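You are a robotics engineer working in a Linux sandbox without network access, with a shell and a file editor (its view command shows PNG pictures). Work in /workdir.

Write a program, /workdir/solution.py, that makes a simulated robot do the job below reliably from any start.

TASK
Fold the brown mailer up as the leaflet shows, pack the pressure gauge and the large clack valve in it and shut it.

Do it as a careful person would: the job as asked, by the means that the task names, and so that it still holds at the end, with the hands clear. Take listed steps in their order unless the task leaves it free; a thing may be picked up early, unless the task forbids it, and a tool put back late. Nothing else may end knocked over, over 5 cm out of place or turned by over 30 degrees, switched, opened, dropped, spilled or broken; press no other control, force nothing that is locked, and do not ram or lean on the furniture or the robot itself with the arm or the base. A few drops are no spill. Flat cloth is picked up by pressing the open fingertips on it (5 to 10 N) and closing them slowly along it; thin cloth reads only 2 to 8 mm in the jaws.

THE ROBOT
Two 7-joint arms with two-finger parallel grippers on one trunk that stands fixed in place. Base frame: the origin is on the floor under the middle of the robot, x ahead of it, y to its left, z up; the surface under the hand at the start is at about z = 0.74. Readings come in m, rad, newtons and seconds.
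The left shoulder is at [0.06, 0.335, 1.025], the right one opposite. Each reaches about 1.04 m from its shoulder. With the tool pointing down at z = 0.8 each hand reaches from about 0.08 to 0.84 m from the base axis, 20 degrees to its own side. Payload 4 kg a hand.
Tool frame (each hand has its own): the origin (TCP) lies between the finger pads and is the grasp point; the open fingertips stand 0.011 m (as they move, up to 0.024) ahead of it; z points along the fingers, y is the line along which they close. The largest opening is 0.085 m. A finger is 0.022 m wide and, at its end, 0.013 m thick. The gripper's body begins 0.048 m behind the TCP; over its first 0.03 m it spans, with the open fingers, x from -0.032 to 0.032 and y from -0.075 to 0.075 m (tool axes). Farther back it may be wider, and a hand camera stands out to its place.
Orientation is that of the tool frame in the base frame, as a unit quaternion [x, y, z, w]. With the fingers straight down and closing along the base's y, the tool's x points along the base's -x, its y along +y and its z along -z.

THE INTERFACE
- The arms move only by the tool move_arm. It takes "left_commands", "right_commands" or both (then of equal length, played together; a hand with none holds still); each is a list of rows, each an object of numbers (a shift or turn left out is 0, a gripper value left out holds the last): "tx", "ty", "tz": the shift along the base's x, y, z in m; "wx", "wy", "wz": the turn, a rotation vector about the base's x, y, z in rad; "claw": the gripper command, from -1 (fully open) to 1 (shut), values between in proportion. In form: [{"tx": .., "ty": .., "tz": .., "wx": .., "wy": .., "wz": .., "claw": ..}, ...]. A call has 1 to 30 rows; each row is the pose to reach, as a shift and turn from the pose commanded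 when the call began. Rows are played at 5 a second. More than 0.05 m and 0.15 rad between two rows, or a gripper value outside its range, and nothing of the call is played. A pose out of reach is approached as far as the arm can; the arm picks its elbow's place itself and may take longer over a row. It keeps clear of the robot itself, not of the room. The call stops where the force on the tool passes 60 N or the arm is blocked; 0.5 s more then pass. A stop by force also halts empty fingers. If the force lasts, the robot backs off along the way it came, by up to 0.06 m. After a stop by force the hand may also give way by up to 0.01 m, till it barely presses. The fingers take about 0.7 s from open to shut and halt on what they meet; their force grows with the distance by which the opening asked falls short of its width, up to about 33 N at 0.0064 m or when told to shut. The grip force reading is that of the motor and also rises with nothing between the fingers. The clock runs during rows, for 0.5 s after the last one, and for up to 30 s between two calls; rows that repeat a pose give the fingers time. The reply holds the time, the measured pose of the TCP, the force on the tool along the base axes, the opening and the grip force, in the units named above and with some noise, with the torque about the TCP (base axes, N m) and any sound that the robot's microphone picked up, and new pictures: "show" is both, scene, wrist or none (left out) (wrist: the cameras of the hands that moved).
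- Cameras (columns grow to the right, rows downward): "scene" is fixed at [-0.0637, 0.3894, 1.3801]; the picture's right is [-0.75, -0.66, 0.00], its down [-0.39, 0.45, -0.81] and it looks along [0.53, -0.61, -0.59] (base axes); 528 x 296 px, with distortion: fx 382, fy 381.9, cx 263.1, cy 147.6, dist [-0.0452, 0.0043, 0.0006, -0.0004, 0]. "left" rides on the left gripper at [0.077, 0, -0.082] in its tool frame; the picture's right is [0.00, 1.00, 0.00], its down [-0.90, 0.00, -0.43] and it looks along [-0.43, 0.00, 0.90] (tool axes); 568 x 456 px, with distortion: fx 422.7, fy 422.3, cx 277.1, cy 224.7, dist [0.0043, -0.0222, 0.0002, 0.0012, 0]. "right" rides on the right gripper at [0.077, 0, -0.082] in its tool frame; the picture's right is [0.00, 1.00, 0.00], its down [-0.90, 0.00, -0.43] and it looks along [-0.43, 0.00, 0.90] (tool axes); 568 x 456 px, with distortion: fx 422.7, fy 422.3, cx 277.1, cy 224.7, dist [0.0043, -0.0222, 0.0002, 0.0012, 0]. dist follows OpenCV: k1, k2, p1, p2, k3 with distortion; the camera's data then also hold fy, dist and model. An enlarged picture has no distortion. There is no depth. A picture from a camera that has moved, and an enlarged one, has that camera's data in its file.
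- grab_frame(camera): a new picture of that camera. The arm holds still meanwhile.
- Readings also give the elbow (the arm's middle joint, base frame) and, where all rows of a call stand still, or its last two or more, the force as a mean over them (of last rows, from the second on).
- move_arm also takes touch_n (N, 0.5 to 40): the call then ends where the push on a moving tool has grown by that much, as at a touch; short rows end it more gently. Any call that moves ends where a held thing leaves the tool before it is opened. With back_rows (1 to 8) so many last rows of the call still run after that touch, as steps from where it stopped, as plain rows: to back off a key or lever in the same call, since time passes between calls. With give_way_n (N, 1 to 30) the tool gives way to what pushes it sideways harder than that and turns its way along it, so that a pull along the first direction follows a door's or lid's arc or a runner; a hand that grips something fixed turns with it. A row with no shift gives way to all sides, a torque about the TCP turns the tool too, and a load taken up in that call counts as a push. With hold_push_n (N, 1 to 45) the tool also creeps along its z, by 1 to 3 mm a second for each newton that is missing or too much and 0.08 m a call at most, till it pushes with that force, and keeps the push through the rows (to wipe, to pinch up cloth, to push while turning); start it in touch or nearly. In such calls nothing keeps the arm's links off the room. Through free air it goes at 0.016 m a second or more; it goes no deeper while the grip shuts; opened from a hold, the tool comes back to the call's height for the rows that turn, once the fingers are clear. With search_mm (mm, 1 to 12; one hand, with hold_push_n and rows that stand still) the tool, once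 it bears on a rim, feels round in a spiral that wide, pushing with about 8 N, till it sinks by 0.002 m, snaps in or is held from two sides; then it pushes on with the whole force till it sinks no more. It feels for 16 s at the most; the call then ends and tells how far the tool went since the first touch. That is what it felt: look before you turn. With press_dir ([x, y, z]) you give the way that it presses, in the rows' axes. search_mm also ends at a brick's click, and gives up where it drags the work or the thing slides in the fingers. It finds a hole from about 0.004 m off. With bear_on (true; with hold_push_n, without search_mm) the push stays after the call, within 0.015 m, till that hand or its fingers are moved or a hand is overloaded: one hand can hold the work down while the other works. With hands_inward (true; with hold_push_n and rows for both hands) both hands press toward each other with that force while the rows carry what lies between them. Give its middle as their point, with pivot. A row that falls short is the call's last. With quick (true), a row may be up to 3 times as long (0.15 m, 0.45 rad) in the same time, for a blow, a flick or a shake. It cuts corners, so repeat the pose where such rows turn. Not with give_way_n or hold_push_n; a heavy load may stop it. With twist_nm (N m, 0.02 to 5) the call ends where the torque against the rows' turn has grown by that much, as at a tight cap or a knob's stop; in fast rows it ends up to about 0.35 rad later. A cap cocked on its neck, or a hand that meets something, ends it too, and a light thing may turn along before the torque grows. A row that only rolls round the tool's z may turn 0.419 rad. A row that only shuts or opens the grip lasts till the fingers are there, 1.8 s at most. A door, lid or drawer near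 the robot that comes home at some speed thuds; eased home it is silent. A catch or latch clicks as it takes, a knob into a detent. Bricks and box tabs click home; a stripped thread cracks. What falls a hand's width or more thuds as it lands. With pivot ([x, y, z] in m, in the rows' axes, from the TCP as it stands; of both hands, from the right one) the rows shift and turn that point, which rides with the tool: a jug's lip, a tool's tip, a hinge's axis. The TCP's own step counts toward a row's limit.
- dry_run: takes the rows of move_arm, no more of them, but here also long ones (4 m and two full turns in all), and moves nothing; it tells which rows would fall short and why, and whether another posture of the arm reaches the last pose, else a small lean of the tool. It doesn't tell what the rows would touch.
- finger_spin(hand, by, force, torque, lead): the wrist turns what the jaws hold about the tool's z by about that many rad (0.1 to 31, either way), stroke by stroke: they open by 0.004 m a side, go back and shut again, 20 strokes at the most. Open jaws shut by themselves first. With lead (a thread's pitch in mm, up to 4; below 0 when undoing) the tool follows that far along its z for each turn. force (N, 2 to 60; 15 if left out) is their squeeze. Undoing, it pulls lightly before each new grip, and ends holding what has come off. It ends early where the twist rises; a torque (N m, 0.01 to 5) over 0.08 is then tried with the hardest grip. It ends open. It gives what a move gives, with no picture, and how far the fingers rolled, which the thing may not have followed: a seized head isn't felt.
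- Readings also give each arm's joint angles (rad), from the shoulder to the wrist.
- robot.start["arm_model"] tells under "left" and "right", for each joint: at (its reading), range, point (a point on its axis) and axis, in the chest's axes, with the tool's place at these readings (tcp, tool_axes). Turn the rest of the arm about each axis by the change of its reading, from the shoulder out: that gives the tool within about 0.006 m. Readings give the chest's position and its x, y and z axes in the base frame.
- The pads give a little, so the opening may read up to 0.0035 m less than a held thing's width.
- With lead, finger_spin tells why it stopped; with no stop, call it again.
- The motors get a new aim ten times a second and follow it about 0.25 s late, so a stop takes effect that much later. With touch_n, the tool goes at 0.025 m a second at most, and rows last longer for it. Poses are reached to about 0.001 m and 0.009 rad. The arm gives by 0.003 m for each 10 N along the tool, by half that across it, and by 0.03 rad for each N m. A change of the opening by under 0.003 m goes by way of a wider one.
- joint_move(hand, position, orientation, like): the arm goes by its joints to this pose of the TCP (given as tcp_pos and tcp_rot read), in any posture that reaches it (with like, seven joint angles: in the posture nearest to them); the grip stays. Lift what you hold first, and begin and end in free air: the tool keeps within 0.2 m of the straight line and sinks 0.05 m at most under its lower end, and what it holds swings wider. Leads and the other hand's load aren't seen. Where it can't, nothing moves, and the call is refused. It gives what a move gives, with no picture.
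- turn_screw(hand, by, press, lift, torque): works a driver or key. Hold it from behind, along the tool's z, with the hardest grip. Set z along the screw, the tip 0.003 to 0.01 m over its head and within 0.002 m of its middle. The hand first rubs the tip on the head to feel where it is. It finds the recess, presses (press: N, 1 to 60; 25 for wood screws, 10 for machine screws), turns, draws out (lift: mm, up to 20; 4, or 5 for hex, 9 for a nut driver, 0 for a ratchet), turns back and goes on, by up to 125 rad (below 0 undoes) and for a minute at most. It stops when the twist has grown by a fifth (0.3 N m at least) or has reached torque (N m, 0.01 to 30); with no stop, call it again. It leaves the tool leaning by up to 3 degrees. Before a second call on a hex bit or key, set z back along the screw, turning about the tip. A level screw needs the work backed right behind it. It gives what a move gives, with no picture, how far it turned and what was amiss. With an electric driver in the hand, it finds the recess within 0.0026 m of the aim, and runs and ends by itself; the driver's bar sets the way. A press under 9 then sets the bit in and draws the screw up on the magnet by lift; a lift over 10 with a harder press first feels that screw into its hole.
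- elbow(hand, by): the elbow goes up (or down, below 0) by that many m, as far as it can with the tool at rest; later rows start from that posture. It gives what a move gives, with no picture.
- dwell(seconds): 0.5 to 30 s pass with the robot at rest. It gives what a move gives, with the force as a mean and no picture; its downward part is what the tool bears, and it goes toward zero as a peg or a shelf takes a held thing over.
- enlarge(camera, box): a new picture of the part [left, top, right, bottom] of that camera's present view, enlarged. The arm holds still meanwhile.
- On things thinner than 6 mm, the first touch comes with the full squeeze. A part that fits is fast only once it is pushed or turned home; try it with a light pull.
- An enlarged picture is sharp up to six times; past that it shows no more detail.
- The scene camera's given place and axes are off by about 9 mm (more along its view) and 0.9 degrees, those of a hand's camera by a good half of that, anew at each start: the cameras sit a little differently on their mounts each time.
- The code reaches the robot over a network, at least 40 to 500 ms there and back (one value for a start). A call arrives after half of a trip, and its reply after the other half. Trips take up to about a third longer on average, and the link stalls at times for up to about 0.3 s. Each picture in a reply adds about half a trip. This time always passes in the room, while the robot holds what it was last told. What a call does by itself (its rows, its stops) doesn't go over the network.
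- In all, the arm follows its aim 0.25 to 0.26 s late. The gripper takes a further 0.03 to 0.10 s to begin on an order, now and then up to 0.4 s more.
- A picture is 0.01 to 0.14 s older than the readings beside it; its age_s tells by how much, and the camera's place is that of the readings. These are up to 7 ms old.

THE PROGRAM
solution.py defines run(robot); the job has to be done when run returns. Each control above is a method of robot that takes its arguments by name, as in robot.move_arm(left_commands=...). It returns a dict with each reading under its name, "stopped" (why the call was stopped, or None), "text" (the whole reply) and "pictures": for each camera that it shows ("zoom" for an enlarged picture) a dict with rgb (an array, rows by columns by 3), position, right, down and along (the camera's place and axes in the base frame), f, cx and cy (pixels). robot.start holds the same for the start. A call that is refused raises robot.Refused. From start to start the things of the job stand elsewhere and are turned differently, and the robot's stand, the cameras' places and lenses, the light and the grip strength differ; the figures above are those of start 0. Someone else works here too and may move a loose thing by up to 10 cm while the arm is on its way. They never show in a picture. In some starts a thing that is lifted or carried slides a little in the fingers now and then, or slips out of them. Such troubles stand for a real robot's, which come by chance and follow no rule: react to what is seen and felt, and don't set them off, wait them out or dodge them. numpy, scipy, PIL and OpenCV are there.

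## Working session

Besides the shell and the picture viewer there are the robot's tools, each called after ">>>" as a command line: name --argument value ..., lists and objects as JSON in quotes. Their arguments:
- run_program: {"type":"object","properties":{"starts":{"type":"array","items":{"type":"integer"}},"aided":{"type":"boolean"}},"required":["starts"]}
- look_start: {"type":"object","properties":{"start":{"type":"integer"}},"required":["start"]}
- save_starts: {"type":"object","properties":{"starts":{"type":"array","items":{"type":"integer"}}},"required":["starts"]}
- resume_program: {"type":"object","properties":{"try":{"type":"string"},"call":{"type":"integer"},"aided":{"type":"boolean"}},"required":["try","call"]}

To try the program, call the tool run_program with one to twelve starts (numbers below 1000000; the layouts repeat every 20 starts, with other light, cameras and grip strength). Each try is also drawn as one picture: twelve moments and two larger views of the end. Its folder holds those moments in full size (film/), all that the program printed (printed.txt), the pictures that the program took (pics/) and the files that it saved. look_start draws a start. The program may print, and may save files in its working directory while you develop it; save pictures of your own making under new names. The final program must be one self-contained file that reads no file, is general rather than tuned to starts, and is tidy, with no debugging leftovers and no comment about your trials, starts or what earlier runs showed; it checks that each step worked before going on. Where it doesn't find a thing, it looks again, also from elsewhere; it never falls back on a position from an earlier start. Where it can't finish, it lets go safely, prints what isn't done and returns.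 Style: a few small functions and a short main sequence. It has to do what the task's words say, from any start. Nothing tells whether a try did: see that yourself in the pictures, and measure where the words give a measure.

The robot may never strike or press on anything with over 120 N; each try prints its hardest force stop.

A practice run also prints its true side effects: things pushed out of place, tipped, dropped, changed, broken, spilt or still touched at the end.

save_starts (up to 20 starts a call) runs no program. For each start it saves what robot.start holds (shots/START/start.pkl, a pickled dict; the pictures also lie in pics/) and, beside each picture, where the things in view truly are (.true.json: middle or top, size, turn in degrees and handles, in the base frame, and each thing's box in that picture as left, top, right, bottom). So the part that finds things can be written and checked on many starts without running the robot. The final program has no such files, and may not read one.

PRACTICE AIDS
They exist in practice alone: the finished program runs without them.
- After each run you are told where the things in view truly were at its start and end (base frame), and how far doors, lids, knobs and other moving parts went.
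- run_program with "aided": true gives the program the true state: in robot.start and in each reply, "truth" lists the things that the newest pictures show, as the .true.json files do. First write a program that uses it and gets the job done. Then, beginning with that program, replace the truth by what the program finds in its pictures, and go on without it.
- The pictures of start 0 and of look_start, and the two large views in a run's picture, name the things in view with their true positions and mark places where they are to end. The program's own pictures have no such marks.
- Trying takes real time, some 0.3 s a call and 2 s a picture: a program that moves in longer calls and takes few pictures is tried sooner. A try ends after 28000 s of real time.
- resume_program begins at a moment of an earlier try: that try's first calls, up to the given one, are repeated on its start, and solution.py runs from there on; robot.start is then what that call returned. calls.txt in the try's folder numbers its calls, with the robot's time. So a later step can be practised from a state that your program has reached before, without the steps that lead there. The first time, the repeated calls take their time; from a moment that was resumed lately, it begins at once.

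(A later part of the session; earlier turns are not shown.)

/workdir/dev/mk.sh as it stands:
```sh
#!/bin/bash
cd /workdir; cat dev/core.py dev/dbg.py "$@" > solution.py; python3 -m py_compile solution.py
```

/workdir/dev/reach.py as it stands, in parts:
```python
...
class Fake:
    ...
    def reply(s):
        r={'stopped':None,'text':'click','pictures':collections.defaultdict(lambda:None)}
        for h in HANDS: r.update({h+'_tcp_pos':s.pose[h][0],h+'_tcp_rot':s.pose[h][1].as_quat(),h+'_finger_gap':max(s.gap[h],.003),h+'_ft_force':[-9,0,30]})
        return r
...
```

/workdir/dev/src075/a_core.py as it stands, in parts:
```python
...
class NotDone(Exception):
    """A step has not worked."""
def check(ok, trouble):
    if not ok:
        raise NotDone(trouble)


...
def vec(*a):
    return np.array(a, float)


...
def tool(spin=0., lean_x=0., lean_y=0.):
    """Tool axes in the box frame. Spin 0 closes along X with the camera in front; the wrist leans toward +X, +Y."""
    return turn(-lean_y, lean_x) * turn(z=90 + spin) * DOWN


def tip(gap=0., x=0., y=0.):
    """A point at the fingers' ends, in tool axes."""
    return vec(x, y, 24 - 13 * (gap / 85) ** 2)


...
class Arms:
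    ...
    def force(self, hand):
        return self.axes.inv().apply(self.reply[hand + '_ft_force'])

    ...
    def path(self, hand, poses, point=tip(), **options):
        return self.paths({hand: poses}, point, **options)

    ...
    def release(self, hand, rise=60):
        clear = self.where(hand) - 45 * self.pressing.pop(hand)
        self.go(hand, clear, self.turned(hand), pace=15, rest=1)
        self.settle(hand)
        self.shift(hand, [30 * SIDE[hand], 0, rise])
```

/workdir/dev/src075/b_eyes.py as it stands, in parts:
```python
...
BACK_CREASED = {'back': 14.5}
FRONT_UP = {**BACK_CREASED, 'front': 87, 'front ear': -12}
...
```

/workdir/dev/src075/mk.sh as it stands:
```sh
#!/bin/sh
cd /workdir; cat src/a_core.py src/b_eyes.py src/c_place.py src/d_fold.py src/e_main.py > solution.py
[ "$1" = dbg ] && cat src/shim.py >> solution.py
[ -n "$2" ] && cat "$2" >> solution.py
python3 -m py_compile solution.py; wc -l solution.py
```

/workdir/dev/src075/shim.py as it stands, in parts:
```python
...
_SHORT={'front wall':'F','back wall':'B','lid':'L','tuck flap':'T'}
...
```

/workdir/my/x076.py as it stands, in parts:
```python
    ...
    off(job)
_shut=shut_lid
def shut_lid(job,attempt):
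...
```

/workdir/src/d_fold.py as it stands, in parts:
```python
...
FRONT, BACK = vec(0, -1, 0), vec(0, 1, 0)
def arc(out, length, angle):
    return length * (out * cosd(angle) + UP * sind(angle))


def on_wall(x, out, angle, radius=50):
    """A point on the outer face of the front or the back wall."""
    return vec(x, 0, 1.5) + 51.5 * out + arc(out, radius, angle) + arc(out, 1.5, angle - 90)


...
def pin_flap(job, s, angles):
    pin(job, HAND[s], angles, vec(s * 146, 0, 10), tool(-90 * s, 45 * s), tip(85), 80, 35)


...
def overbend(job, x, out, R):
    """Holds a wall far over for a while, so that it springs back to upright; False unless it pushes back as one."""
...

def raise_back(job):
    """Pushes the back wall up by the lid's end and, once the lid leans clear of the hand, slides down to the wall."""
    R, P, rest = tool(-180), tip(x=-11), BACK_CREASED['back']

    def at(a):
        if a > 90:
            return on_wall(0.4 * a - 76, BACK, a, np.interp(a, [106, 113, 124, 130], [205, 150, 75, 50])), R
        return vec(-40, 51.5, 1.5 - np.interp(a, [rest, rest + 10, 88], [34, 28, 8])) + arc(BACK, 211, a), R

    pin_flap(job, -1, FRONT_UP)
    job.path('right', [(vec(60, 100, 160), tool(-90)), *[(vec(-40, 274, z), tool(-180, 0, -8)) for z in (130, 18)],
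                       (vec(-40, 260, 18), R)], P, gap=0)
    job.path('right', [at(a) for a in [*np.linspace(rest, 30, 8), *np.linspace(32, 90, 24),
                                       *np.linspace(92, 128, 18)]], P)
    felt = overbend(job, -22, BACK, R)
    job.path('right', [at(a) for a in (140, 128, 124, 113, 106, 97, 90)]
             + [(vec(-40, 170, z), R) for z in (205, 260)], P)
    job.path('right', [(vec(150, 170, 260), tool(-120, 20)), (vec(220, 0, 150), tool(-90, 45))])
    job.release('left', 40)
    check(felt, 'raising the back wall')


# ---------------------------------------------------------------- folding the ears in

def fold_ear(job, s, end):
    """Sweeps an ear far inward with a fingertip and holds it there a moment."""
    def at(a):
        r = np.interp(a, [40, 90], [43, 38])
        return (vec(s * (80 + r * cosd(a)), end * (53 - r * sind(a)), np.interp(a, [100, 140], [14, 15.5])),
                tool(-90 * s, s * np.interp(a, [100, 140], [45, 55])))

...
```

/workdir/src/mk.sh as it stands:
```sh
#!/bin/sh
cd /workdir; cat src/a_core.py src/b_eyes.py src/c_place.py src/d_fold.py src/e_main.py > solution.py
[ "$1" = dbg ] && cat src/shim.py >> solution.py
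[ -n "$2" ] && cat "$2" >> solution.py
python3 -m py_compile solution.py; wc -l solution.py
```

```bash
cd /workdir; python3 - <<'EOF'
p='src/d_fold.py'; s=open(p).read()
i=s.index('def raise_back'); j=s.index('# ---------------------------------------------------------------- folding the ears in')
s=s[:i]+'''def raise_back(job):
    """Pushes the back wall up by the lid's end, then slides down the lid onto the wall itself.

    The finger's shoulder passes that end while the lid leans away. The fingertip then passes the tuck's crease, in
    which it would catch, while the lid leans back on the finger's shank.
    """
    R, P, rest = tool(-180), tip(x=-11), BACK_CREASED['back']

    def behind_end(a):
        return vec(-40, 51.5, 1.5 - np.interp(a, [rest, rest + 10, 88], [34, 28, 8])) + arc(BACK, 211, a), R

    def on_face(places):
        return [(on_wall(np.interp(a, [110, 130], [-40, -24]), BACK, a, radius), R) for a, radius in places]

    pin_flap(job, -1, FRONT_UP)
    job.path('right', [(vec(60, 100, 160), tool(-90)), *[(vec(-40, 274, z), tool(-180, 0, -8)) for z in (130, 18)],
                       (vec(-40, 260, 18), R)], P, gap=0)
    job.path('right', [behind_end(a) for a in [*np.linspace(rest, 30, 8), *np.linspace(32, 90, 24)]], P)
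    past_tuck = np.repeat([(103, 205), (103, 169), (85, 169), (85, 152), (110, 152)], 2, 0)
    job.path('right', on_face(past_tuck), P, pace=12)
    job.path('right', on_face([(116, 110), (122, 75), (128, 56)]), P, pace=12)
    felt = overbend(job, -22, BACK, R)
    job.path('right', on_face([(140, 50), (128, 56), (122, 75), (116, 110), (110, 152), (100, 205), (90, 205)])
             + [(vec(-40, 170, z), R) for z in (205, 260)], P)
    job.path('right', [(vec(150, 170, 260), tool(-120, 20)), (vec(220, 0, 150), tool(-90, 45))])
    job.release('left', 40)
    check(felt, 'raising the back wall')


'''+s[j:]
open(p,'w').write(s)
EOF
cp my/x.py my/x078.py
cat > my/x.py <<'EOF'
_F=open('probe.txt','w')
def show(job,tag,keys='B L T',hand='right'):
    A={_SHORT.get(x['name'][13:]):x.get('now') for x in job.reply.get('truth') or []}
    print(tag,'f%.0f'%(job.force(hand)[2]),'/'.join('%.0f'%A[k] for k in keys.split() if k in A),job.reply['stopped'] and 'STOP' or '',file=_F,flush=True,end='|')
def raise_back(job):
    R, P, rest = tool(-180), tip(x=-11), BACK_CREASED['back']
    def behind_end(a):
        return vec(-40, 51.5, 1.5 - np.interp(a, [rest, rest + 10, 88], [34, 28, 8])) + arc(BACK, 211, a), R
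    def on_face(places):
        return [(on_wall(np.interp(a, [110, 130], [-40, -24]), BACK, a, radius), R) for a, radius in places]
    pin_flap(job, -1, FRONT_UP)
    job.path('right', [(vec(60, 100, 160), tool(-90)), *[(vec(-40, 274, z), tool(-180, 0, -8)) for z in (130, 18)],
                       (vec(-40, 260, 18), R)], P, gap=0)
    job.path('right', [behind_end(a) for a in [*np.linspace(rest, 30, 8), *np.linspace(32, 90, 24)]], P)
    for k,(hi,lo,back) in enumerate([(169,152,85),(172,155,87),(166,148,83),(169,152,80)]):
        for pl in [(103,205),(103,181),(103,hi),(back,hi),(back,163),(back,157),(back,lo),(98,lo),(110,lo),(114,125)]:
            job.path('right', on_face([pl]), P, pace=4 if pl[1] not in(205,125) and pl[0]!=back or pl[1] in (163,157,lo) else 10, may_stop=True); show(job,'%d,%d'%pl)
        print(file=_F)
        job.path('right', on_face([(110,152),(100,205)]), P)
    raise NotDone('probe')
EOF
src/mk.sh dbg my/x.py;awk 'length>120{print FILENAME":"FNR}' src/[a-e]*.py
```

```text
1200 solution.py
```

>>> run_program --starts '[106,86,66,99]' --aided true

```text
start 106: the program ran to its end; ended at 325 s after 152 calls; force stops 0; side effects: none; picture: runs/079_start106/film.png
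truly, at the start (base frame, m): brown mailer middle [0.345, -0.204, 0.741], turned -68.0 degrees; pressure gauge middle [0.505, 0.028, 0.748], turned 154.0 degrees; brown mailer inside top [0.349, -0.203, 0.743], turned -68.0 degrees; large clack valve middle [0.445, 0.186, 0.749], turned -87.0 degrees; brown mailer right back ear middle [0.458, -0.269, 0.741], turned to 0.0 degrees (shut 90.0, open 0.0); brown mailer right wall top middle [0.4, -0.341, 0.741], turned to -0.0 degrees (shut 90.0, open 0.0); brown mailer right outer wall middle [0.388, -0.31, 0.741], turned to -0.0 degrees (shut 90.0, open 0.0); whistle bowl middle [0.477, 0.345, 0.799], turned -90.0 degrees; brown mailer right inner wall middle [0.413, -0.372, 0.741], turned to -0.0 degrees (shut 90.0, open 0.0); brown mailer right lid wing middle [0.531, -0.231, 0.741], turned to 0.0 degrees (shut 90.0, open 0.0); brown mailer right front ear middle [0.309, -0.329, 0.741], turned to -0.0 degrees (shut 90.0, open 0.0); brown mailer back wall middle [0.422, -0.174, 0.741], turned to -0.0 degrees (shut 90.0, open 0.0); brown mailer left lid wing middle [0.461, -0.056, 0.741], turned to 0.0 degrees (shut 90.0, open 0.0); brown mailer lid middle [0.496, -0.144, 0.741], turned to -0.0 degrees (shut 90.0, open 0.0); brown mailer front wall middle [0.27, -0.235, 0.741], turned to 0.0 degrees (shut 90.0, open 0.0); brown mailer tuck flap middle [0.567, -0.115, 0.741], turned to -0.0 degrees (shut 90.0, open 0.0)
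truly, at the end (base frame, m): brown mailer middle [0.385, -0.124, 0.742], turned -90.0 degrees; pressure gauge middle [0.524, 0.113, 0.748], turned 84.0 degrees; brown mailer inside top [0.389, -0.124, 0.743], turned -90.0 degrees; large clack valve middle [0.445, 0.186, 0.749], turned -87.0 degrees; brown mailer tuck flap middle [0.536, -0.124, 0.901], turned to 1.3 degrees (shut 90.0, open 0.0); brown mailer lid middle [0.496, -0.124, 0.835], turned to 0.8 degrees (shut 90.0, open 0.0); brown mailer left lid wing middle [0.495, -0.03, 0.836], turned to 0.4 degrees (shut 90.0, open 0.0); brown mailer right lid wing middle [0.496, -0.218, 0.835], turned to 0.1 degrees (shut 90.0, open 0.0); brown mailer back wall middle [0.453, -0.124, 0.767], turned to 57.4 degrees (shut 90.0, open 0.0); brown mailer left front ear middle [0.327, -0.023, 0.77], turned to -12.5 degrees (shut 90.0, open 0.0); brown mailer left back ear middle [0.452, -0.022, 0.766], turned to 0.5 degrees (shut 90.0, open 0.0); brown mailer front wall middle [0.332, -0.125, 0.772], turned to 86.5 degrees (shut 90.0, open 0.0); brown mailer left inner wall middle [0.385, 0.056, 0.742], turned to 1.3 degrees (shut 90.0, open 0.0); brown mailer left wall top middle [0.385, 0.024, 0.742], turned to -1.3 degrees (shut 90.0, open 0.0); brown mailer left outer wall middle [0.385, -0.01, 0.742], turned to -0.0 degrees (shut 90.0, open 0.0); brown mailer right back ear middle [0.453, -0.227, 0.766], turned to 0.1 degrees (shut 90.0, open 0.0)
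truly, parts that move: brown mailer right back ear turns from 90 (shut) to 0 (open) degrees: 0 at the start, 0 to 0.1 on the way, 0.1 at the end; brown mailer right wall top turns from 90 (shut) to 0 (open) degrees: -0 at the start, -0 to 0.6 on the way, 0.5 at the end; brown mailer right outer wall turns from 90 (shut) to 0 (open) degrees: -0 at the start, -0 to 3.7 on the way, 0.2 at the end; brown mailer right inner wall turns from 90 (shut) to 0 (open) degrees: -0 at the start, -0 to -0 on the way, -0 at the end; brown mailer right lid wing turns from 90 (shut) to 0 (open) degrees: 0 at the start, 0 to 0.1 on the way, 0.1 at the end; brown mailer right front ear turns from 90 (shut) to 0 (open) degrees: -0 at the start, -27.8 to -0 on the way, -12.5 at the end; brown mailer back wall turns from 90 (shut) to 0 (open) degrees: -0 at the start, -0.1 to 111.4 on the way, 57.4 at the end; brown mailer left lid wing turns from 90 (shut) to 0 (open) degrees: 0 at the start, 0 to 0.5 on the way, 0.4 at the end
Trouble: probe. Not done: fold the mailer up, pack the pressure gauge, pack the clack valve, fold the lid's flaps, shut the mailer

start 86: the program ran to its end; ended at 394 s after 155 calls; force stops 0; side effects: none; picture: runs/079_start86/film.png
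truly, at the start (base frame, m): brown mailer middle [0.345, -0.204, 0.741], turned -68.0 degrees; pressure gauge middle [0.505, 0.029, 0.748], turned 154.0 degrees; brown mailer inside top [0.349, -0.203, 0.743], turned -68.0 degrees; large clack valve middle [0.445, 0.187, 0.749], turned -87.0 degrees; brown mailer right inner wall middle [0.413, -0.372, 0.741], turned to -0.0 degrees (shut 90.0, open 0.0); brown mailer right wall top middle [0.401, -0.341, 0.741], turned to -0.0 degrees (shut 90.0, open 0.0); brown mailer right outer wall middle [0.388, -0.31, 0.741], turned to -0.0 degrees (shut 90.0, open 0.0); brown mailer right back ear middle [0.458, -0.269, 0.741], turned to 0.0 degrees (shut 90.0, open 0.0); brown mailer left back ear middle [0.382, -0.079, 0.741], turned to 0.0 degrees (shut 90.0, open 0.0); brown mailer left inner wall middle [0.278, -0.036, 0.741], turned to -0.0 degrees (shut 90.0, open 0.0); brown mailer left lid wing middle [0.461, -0.056, 0.741], turned to 0.0 degrees (shut 90.0, open 0.0); brown mailer left wall top middle [0.29, -0.067, 0.741], turned to -0.0 degrees (shut 90.0, open 0.0); brown mailer right lid wing middle [0.531, -0.231, 0.741], turned to 0.0 degrees (shut 90.0, open 0.0); green t-shirt middle [0.407, -0.609, 0.773]; brown mailer right front ear middle [0.309, -0.329, 0.741], turned to -0.0 degrees (shut 90.0, open 0.0); brown mailer left outer wall middle [0.303, -0.098, 0.741], turned to -0.0 degrees (shut 90.0, open 0.0)
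truly, at the end (base frame, m): brown mailer middle [0.386, -0.121, 0.742], turned -89.0 degrees; pressure gauge middle [0.531, 0.11, 0.748], turned 83.0 degrees; brown mailer inside top [0.39, -0.121, 0.743], turned -89.0 degrees; large clack valve middle [0.445, 0.187, 0.749], turned -87.0 degrees; brown mailer tuck flap middle [0.534, -0.12, 0.902], turned to 1.3 degrees (shut 90.0, open 0.0); brown mailer lid middle [0.496, -0.12, 0.836], turned to 0.8 degrees (shut 90.0, open 0.0); brown mailer left lid wing middle [0.494, -0.026, 0.836], turned to 0.5 degrees (shut 90.0, open 0.0); brown mailer right lid wing middle [0.497, -0.215, 0.836], turned to 0.1 degrees (shut 90.0, open 0.0); brown mailer back wall middle [0.454, -0.121, 0.768], turned to 58.1 degrees (shut 90.0, open 0.0); brown mailer left front ear middle [0.327, -0.02, 0.77], turned to -12.7 degrees (shut 90.0, open 0.0); brown mailer left back ear middle [0.452, -0.018, 0.766], turned to 0.5 degrees (shut 90.0, open 0.0); brown mailer front wall middle [0.333, -0.122, 0.772], turned to 86.7 degrees (shut 90.0, open 0.0); brown mailer left inner wall middle [0.384, 0.059, 0.742], turned to 1.3 degrees (shut 90.0, open 0.0); brown mailer left wall top middle [0.384, 0.027, 0.742], turned to -1.3 degrees (shut 90.0, open 0.0); brown mailer left outer wall middle [0.385, -0.007, 0.742], turned to -0.0 degrees (shut 90.0, open 0.0); brown mailer right back ear middle [0.454, -0.223, 0.766], turned to 0.1 degrees (shut 90.0, open 0.0)
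truly, parts that move: brown mailer right inner wall turns from 90 (shut) to 0 (open) degrees: -0 at the start, -0 to -0 on the way, -0 at the end; brown mailer right wall top turns from 90 (shut) to 0 (open) degrees: -0 at the start, -0 to 0.4 on the way, 0.3 at the end; brown mailer right outer wall turns from 90 (shut) to 0 (open) degrees: -0 at the start, -0 to 2.5 on the way, 0.2 at the end; brown mailer right back ear turns from 90 (shut) to 0 (open) degrees: 0 at the start, 0 to 0.1 on the way, 0.1 at the end; brown mailer left back ear turns from 90 (shut) to 0 (open) degrees: 0 at the start, -0.2 to 0.6 on the way, 0.5 at the end; brown mailer left inner wall turns from 90 (shut) to 0 (open) degrees: -0 at the start, -0 to 1.8 on the way, 1.3 at the end; brown mailer left lid wing turns from 90 (shut) to 0 (open) degrees: 0 at the start, 0 to 0.6 on the way, 0.5 at the end; brown mailer left wall top turns from 90 (shut) to 0 (open) degrees: -0 at the start, -1.5 to 0.1 on the way, -1.3 at the end
Trouble: probe. Not done: fold the mailer up, pack the pressure gauge, pack the clack valve, fold the lid's flaps, shut the mailer

start 66: the program ran to its end; ended at 344 s after 152 calls; force stops 0; side effects: none; picture: runs/079_start66/film.png
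truly, at the start (base frame, m): brown mailer middle [0.345, -0.204, 0.741], turned -68.0 degrees; pressure gauge middle [0.505, 0.029, 0.748], turned 154.0 degrees; brown mailer inside top [0.349, -0.203, 0.743], turned -68.0 degrees; large clack valve middle [0.445, 0.187, 0.749], turned -87.0 degrees; whistle bowl middle [0.477, 0.345, 0.799], turned -90.0 degrees; brown mailer right back ear middle [0.458, -0.269, 0.741], turned to 0.0 degrees (shut 90.0, open 0.0); brown mailer right lid wing middle [0.531, -0.231, 0.741], turned to 0.0 degrees (shut 90.0, open 0.0); brown mailer left lid wing middle [0.461, -0.056, 0.741], turned to 0.0 degrees (shut 90.0, open 0.0); brown mailer right wall top middle [0.401, -0.341, 0.741], turned to -0.0 degrees (shut 90.0, open 0.0); brown mailer right outer wall middle [0.388, -0.31, 0.741], turned to -0.0 degrees (shut 90.0, open 0.0); brown mailer right inner wall middle [0.413, -0.372, 0.741], turned to -0.0 degrees (shut 90.0, open 0.0); brown mailer back wall middle [0.422, -0.173, 0.741], turned to -0.0 degrees (shut 90.0, open 0.0); brown mailer lid middle [0.496, -0.143, 0.741], turned to -0.0 degrees (shut 90.0, open 0.0); brown mailer tuck flap middle [0.567, -0.115, 0.741], turned to -0.0 degrees (shut 90.0, open 0.0); brown mailer left back ear middle [0.382, -0.079, 0.741], turned to 0.0 degrees (shut 90.0, open 0.0); mailer leaflet middle [0.773, -0.165, 0.873], turned -93.0 degrees
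truly, at the end (base frame, m): brown mailer middle [0.386, -0.122, 0.742], turned -89.0 degrees; pressure gauge middle [0.531, 0.111, 0.748], turned 82.0 degrees; brown mailer inside top [0.39, -0.122, 0.743], turned -89.0 degrees; large clack valve middle [0.445, 0.187, 0.749], turned -87.0 degrees; brown mailer tuck flap middle [0.534, -0.12, 0.902], turned to 1.3 degrees (shut 90.0, open 0.0); brown mailer lid middle [0.495, -0.121, 0.836], turned to 0.8 degrees (shut 90.0, open 0.0); brown mailer left lid wing middle [0.494, -0.026, 0.836], turned to 0.5 degrees (shut 90.0, open 0.0); brown mailer right lid wing middle [0.496, -0.215, 0.836], turned to 0.1 degrees (shut 90.0, open 0.0); brown mailer back wall middle [0.454, -0.121, 0.768], turned to 58.3 degrees (shut 90.0, open 0.0); brown mailer left front ear middle [0.327, -0.02, 0.77], turned to -12.6 degrees (shut 90.0, open 0.0); brown mailer left back ear middle [0.452, -0.019, 0.766], turned to 0.5 degrees (shut 90.0, open 0.0); brown mailer front wall middle [0.333, -0.122, 0.772], turned to 86.6 degrees (shut 90.0, open 0.0); brown mailer left inner wall middle [0.385, 0.059, 0.742], turned to 1.1 degrees (shut 90.0, open 0.0); brown mailer left wall top middle [0.385, 0.026, 0.742], turned to -1.1 degrees (shut 90.0, open 0.0); brown mailer left outer wall middle [0.385, -0.008, 0.742], turned to -0.0 degrees (shut 90.0, open 0.0); brown mailer right back ear middle [0.454, -0.224, 0.766], turned to 0.1 degrees (shut 90.0, open 0.0)
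truly, parts that move: brown mailer right back ear turns from 90 (shut) to 0 (open) degrees: 0 at the start, 0 to 0.2 on the way, 0.1 at the end; brown mailer right lid wing turns from 90 (shut) to 0 (open) degrees: 0 at the start, 0 to 0.1 on the way, 0.1 at the end; brown mailer left lid wing turns from 90 (shut) to 0 (open) degrees: 0 at the start, 0 to 0.5 on the way, 0.5 at the end; brown mailer right wall top turns from 90 (shut) to 0 (open) degrees: -0 at the start, -0 to 0.3 on the way, 0.3 at the end; brown mailer right outer wall turns from 90 (shut) to 0 (open) degrees: -0 at the start, -0 to 2.9 on the way, 0.2 at the end; brown mailer right inner wall turns from 90 (shut) to 0 (open) degrees: -0 at the start, -0 to -0 on the way, -0 at the end; brown mailer back wall turns from 90 (shut) to 0 (open) degrees: -0 at the start, -0 to 111.5 on the way, 58.3 at the end; brown mailer lid turns from 90 (shut) to 0 (open) degrees: -0 at the start, -1 to 10.2 on the way, 0.8 at the end
Trouble: probe. Not done: fold the mailer up, pack the pressure gauge, pack the clack valve, fold the lid's flaps, shut the mailer

start 99: the program ran to its end; ended at 347 s after 154 calls; force stops 0; side effects: none; picture: runs/079_start99/film.png
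truly, at the start (base frame, m): brown mailer middle [0.379, -0.126, 0.741], turned -103.0 degrees; pressure gauge middle [0.532, 0.273, 0.748], turned -160.0 degrees; brown mailer inside top [0.383, -0.127, 0.743], turned -103.0 degrees; large clack valve middle [0.506, 0.15, 0.749], turned 0.0 degrees; brown mailer back wall middle [0.459, -0.145, 0.741], turned to -0.0 degrees (shut 90.0, open 0.0); brown mailer right back ear middle [0.434, -0.244, 0.741], turned to 0.0 degrees (shut 90.0, open 0.0); brown mailer right outer wall middle [0.353, -0.237, 0.741], turned to -0.0 degrees (shut 90.0, open 0.0); brown mailer left inner wall middle [0.421, 0.05, 0.741], turned to -0.0 degrees (shut 90.0, open 0.0); brown mailer lid middle [0.537, -0.164, 0.741], turned to -0.0 degrees (shut 90.0, open 0.0); brown mailer right lid wing middle [0.515, -0.256, 0.741], turned to 0.0 degrees (shut 90.0, open 0.0); brown mailer right wall top middle [0.345, -0.27, 0.741], turned to -0.0 degrees (shut 90.0, open 0.0); whistle bowl middle [0.527, 0.395, 0.799], turned -90.0 degrees; brown mailer left back ear middle [0.481, -0.045, 0.741], turned to 0.0 degrees (shut 90.0, open 0.0); brown mailer front wall middle [0.3, -0.107, 0.741], turned to 0.0 degrees (shut 90.0, open 0.0); brown mailer left wall top middle [0.414, 0.018, 0.741], turned to -0.0 degrees (shut 90.0, open 0.0); brown mailer right front ear middle [0.277, -0.207, 0.741], turned to -0.0 degrees (shut 90.0, open 0.0)
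truly, at the end (base frame, m): brown mailer middle [0.421, -0.12, 0.742], turned -92.0 degrees; pressure gauge middle [0.532, 0.273, 0.748], turned -160.0 degrees; brown mailer inside top [0.425, -0.121, 0.743], turned -92.0 degrees; large clack valve middle [0.539, 0.169, 0.749], turned 0.0 degrees; brown mailer tuck flap middle [0.568, -0.126, 0.903], turned to 1.3 degrees (shut 90.0, open 0.0); brown mailer lid middle [0.53, -0.124, 0.836], turned to 0.8 degrees (shut 90.0, open 0.0); brown mailer left lid wing middle [0.533, -0.03, 0.837], turned to 0.4 degrees (shut 90.0, open 0.0); brown mailer right lid wing middle [0.526, -0.219, 0.837], turned to 0.1 degrees (shut 90.0, open 0.0); brown mailer back wall middle [0.489, -0.123, 0.768], turned to 58.5 degrees (shut 90.0, open 0.0); brown mailer left front ear middle [0.367, -0.016, 0.77], turned to -12.8 degrees (shut 90.0, open 0.0); brown mailer front wall middle [0.368, -0.118, 0.772], turned to 87.2 degrees (shut 90.0, open 0.0); brown mailer left back ear middle [0.491, -0.02, 0.766], turned to 0.5 degrees (shut 90.0, open 0.0); brown mailer left inner wall middle [0.428, 0.06, 0.742], turned to 0.9 degrees (shut 90.0, open 0.0); brown mailer left wall top middle [0.426, 0.027, 0.742], turned to -1.0 degrees (shut 90.0, open 0.0); brown mailer left outer wall middle [0.425, -0.006, 0.742], turned to 0.1 degrees (shut 90.0, open 0.0); brown mailer right back ear middle [0.484, -0.225, 0.766], turned to 0.1 degrees (shut 90.0, open 0.0)
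truly, parts that move: brown mailer back wall turns from 90 (shut) to 0 (open) degrees: -0 at the start, -0.1 to 112.2 on the way, 58.5 at the end; brown mailer right back ear turns from 90 (shut) to 0 (open) degrees: 0 at the start, -0.2 to 0.1 on the way, 0.1 at the end; brown mailer right outer wall turns from 90 (shut) to 0 (open) degrees: -0 at the start, -0 to 2.9 on the way, 0.2 at the end; brown mailer left inner wall turns from 90 (shut) to 0 (open) degrees: -0 at the start, -0 to 1.3 on the way, 0.9 at the end; brown mailer lid turns from 90 (shut) to 0 (open) degrees: -0 at the start, -1 to 9.6 on the way, 0.8 at the end; brown mailer right lid wing turns from 90 (shut) to 0 (open) degrees: 0 at the start, 0 to 0.1 on the way, 0.1 at the end; brown mailer right wall top turns from 90 (shut) to 0 (open) degrees: -0 at the start, -0 to -0 on the way, 0 at the end; brown mailer left back ear turns from 90 (shut) to 0 (open) degrees: 0 at the start, -0.2 to 0.5 on the way, 0.5 at the end
Trouble: probe. Not done: fold the mailer up, pack the pressure gauge, pack the clack valve, fold the lid's flaps, shut the mailer
```

```bash
cd /workdir; for d in runs/079_start{106,86,99}; do echo == $d; cat $d/probe.txt; done; grep -c . runs/079_start66/probe.txt; grep -oE 'f-?[0-9]+ ' runs/079_*/probe.txt | cut -d: -f2 | sort | uniq -c
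```

```text
== runs/079_start106
103,205 f-0 96/8/3 |103,181 f-0 98/7/2 |103,169 f0 99/6/2 |85,169 f-0 84/5/2 |85,163 f-1 84/5/2 |85,157 f-1 85/5/2 |85,152 f-1 85/5/2 |98,152 f-0 94/6/2 |110,152 f1 106/6/1 |114,125 f0 111/5/1 |
103,205 f-0 99/5/1 |103,181 f-0 100/5/1 |103,172 f0 100/4/1 |87,172 f-1 86/4/1 |87,163 f-0 87/4/1 |87,157 f-0 87/4/1 |87,155 f1 87/4/1 |98,155 f0 95/4/1 |110,155 f-0 107/5/1 |114,125 f0 111/5/1 |
103,205 f0 100/5/1 |103,181 f0 99/4/1 |103,166 f0 100/4/1 |83,166 f0 84/4/1 |83,163 f-0 84/4/1 |83,157 f0 84/4/1 |83,148 f-0 85/3/1 |98,148 f0 96/4/1 |110,148 f0 107/4/1 |114,125 f0 111/5/1 |
103,205 f0 99/4/1 |103,181 f-1 100/4/1 |103,169 f1 100/4/1 |80,169 f-0 81/4/1 |80,163 f-1 82/3/1 |80,157 f0 82/3/1 |80,152 f-0 82/3/1 |98,152 f-1 96/4/1 |110,152 f-0 107/4/1 |114,125 f1 111/5/1 |
== runs/079_start86
103,205 f1 95/9/3 |103,181 f1 98/7/2 |103,169 f1 98/6/2 |85,169 f-1 84/5/2 |85,163 f0 84/5/2 |85,157 f1 84/5/2 |85,152 f0 85/5/2 |98,152 f-0 94/6/2 |110,152 f-0 106/6/1 |114,125 f-0 111/5/1 |
103,205 f-0 99/5/1 |103,181 f0 99/4/1 |103,172 f1 99/4/1 |87,172 f-0 86/4/1 |87,163 f0 87/4/1 |87,157 f0 87/4/1 |87,155 f1 87/4/1 |98,155 f1 95/4/1 |110,155 f0 107/5/1 |114,125 f0 111/5/1 |
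103,205 f0 99/4/1 |103,181 f1 99/4/1 |103,166 f0 100/4/1 |83,166 f-0 83/4/1 |83,163 f0 84/4/1 |83,157 f-0 84/4/1 |83,148 f0 85/3/1 |98,148 f-0 95/4/1 |110,148 f-0 107/4/1 |114,125 f0 111/5/1 |
103,205 f0 99/4/1 |103,181 f0 99/4/1 |103,169 f0 100/4/1 |80,169 f-0 81/4/1 |80,163 f0 82/3/1 |80,157 f0 82/3/1 |80,152 f0 83/3/1 |98,152 f-1 95/4/1 |110,152 f0 107/4/1 |114,125 f0 111/5/1 |
== runs/079_start99
103,205 f1 96/9/3 |103,181 f1 99/7/2 |103,169 f0 99/6/2 |85,169 f0 84/5/2 |85,163 f-0 85/5/2 |85,157 f-0 85/5/2 |85,152 f0 86/5/2 |98,152 f-0 95/5/2 |110,152 f1 107/5/1 |114,125 f0 112/5/1 |
103,205 f-0 100/5/1 |103,181 f1 100/4/1 |103,172 f0 100/4/1 |87,172 f0 87/4/1 |87,163 f0 87/4/1 |87,157 f-0 88/4/1 |87,155 f-0 88/4/1 |98,155 f-0 96/4/1 |110,155 f1 108/5/1 |114,125 f0 112/5/1 |
103,205 f0 100/4/1 |103,181 f1 100/4/1 |103,166 f-0 101/4/1 |83,166 f1 84/4/1 |83,163 f0 85/4/1 |83,157 f-1 85/4/1 |83,148 f-0 85/3/1 |98,148 f0 96/4/1 |110,148 f0 108/4/1 |114,125 f0 112/5/1 |
103,205 f-0 100/4/1 |103,181 f0 100/4/1 |103,169 f-0 101/4/1 |80,169 f-0 82/4/1 |80,163 f0 82/3/1 |80,157 f-0 83/3/1 |80,152 f1 83/3/1 |98,152 f0 96/4/1 |110,152 f0 108/4/1 |114,125 f0 112/5/1 |
4
     47 f-0 
     14 f-1 
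     73 f0 
     26 f1 
```

```bash
cd /workdir; python3 - <<'EOF'
s=open('my/x078.py').read()
i=s.index('def raise_back'); j=s.index('_shut=shut_lid')
open('my/x.py','w').write((s[:i]+s[j:]).replace("'L T'","'B L T F'"))
EOF
src/mk.sh dbg my/x.py
```

```text
1210 solution.py
```

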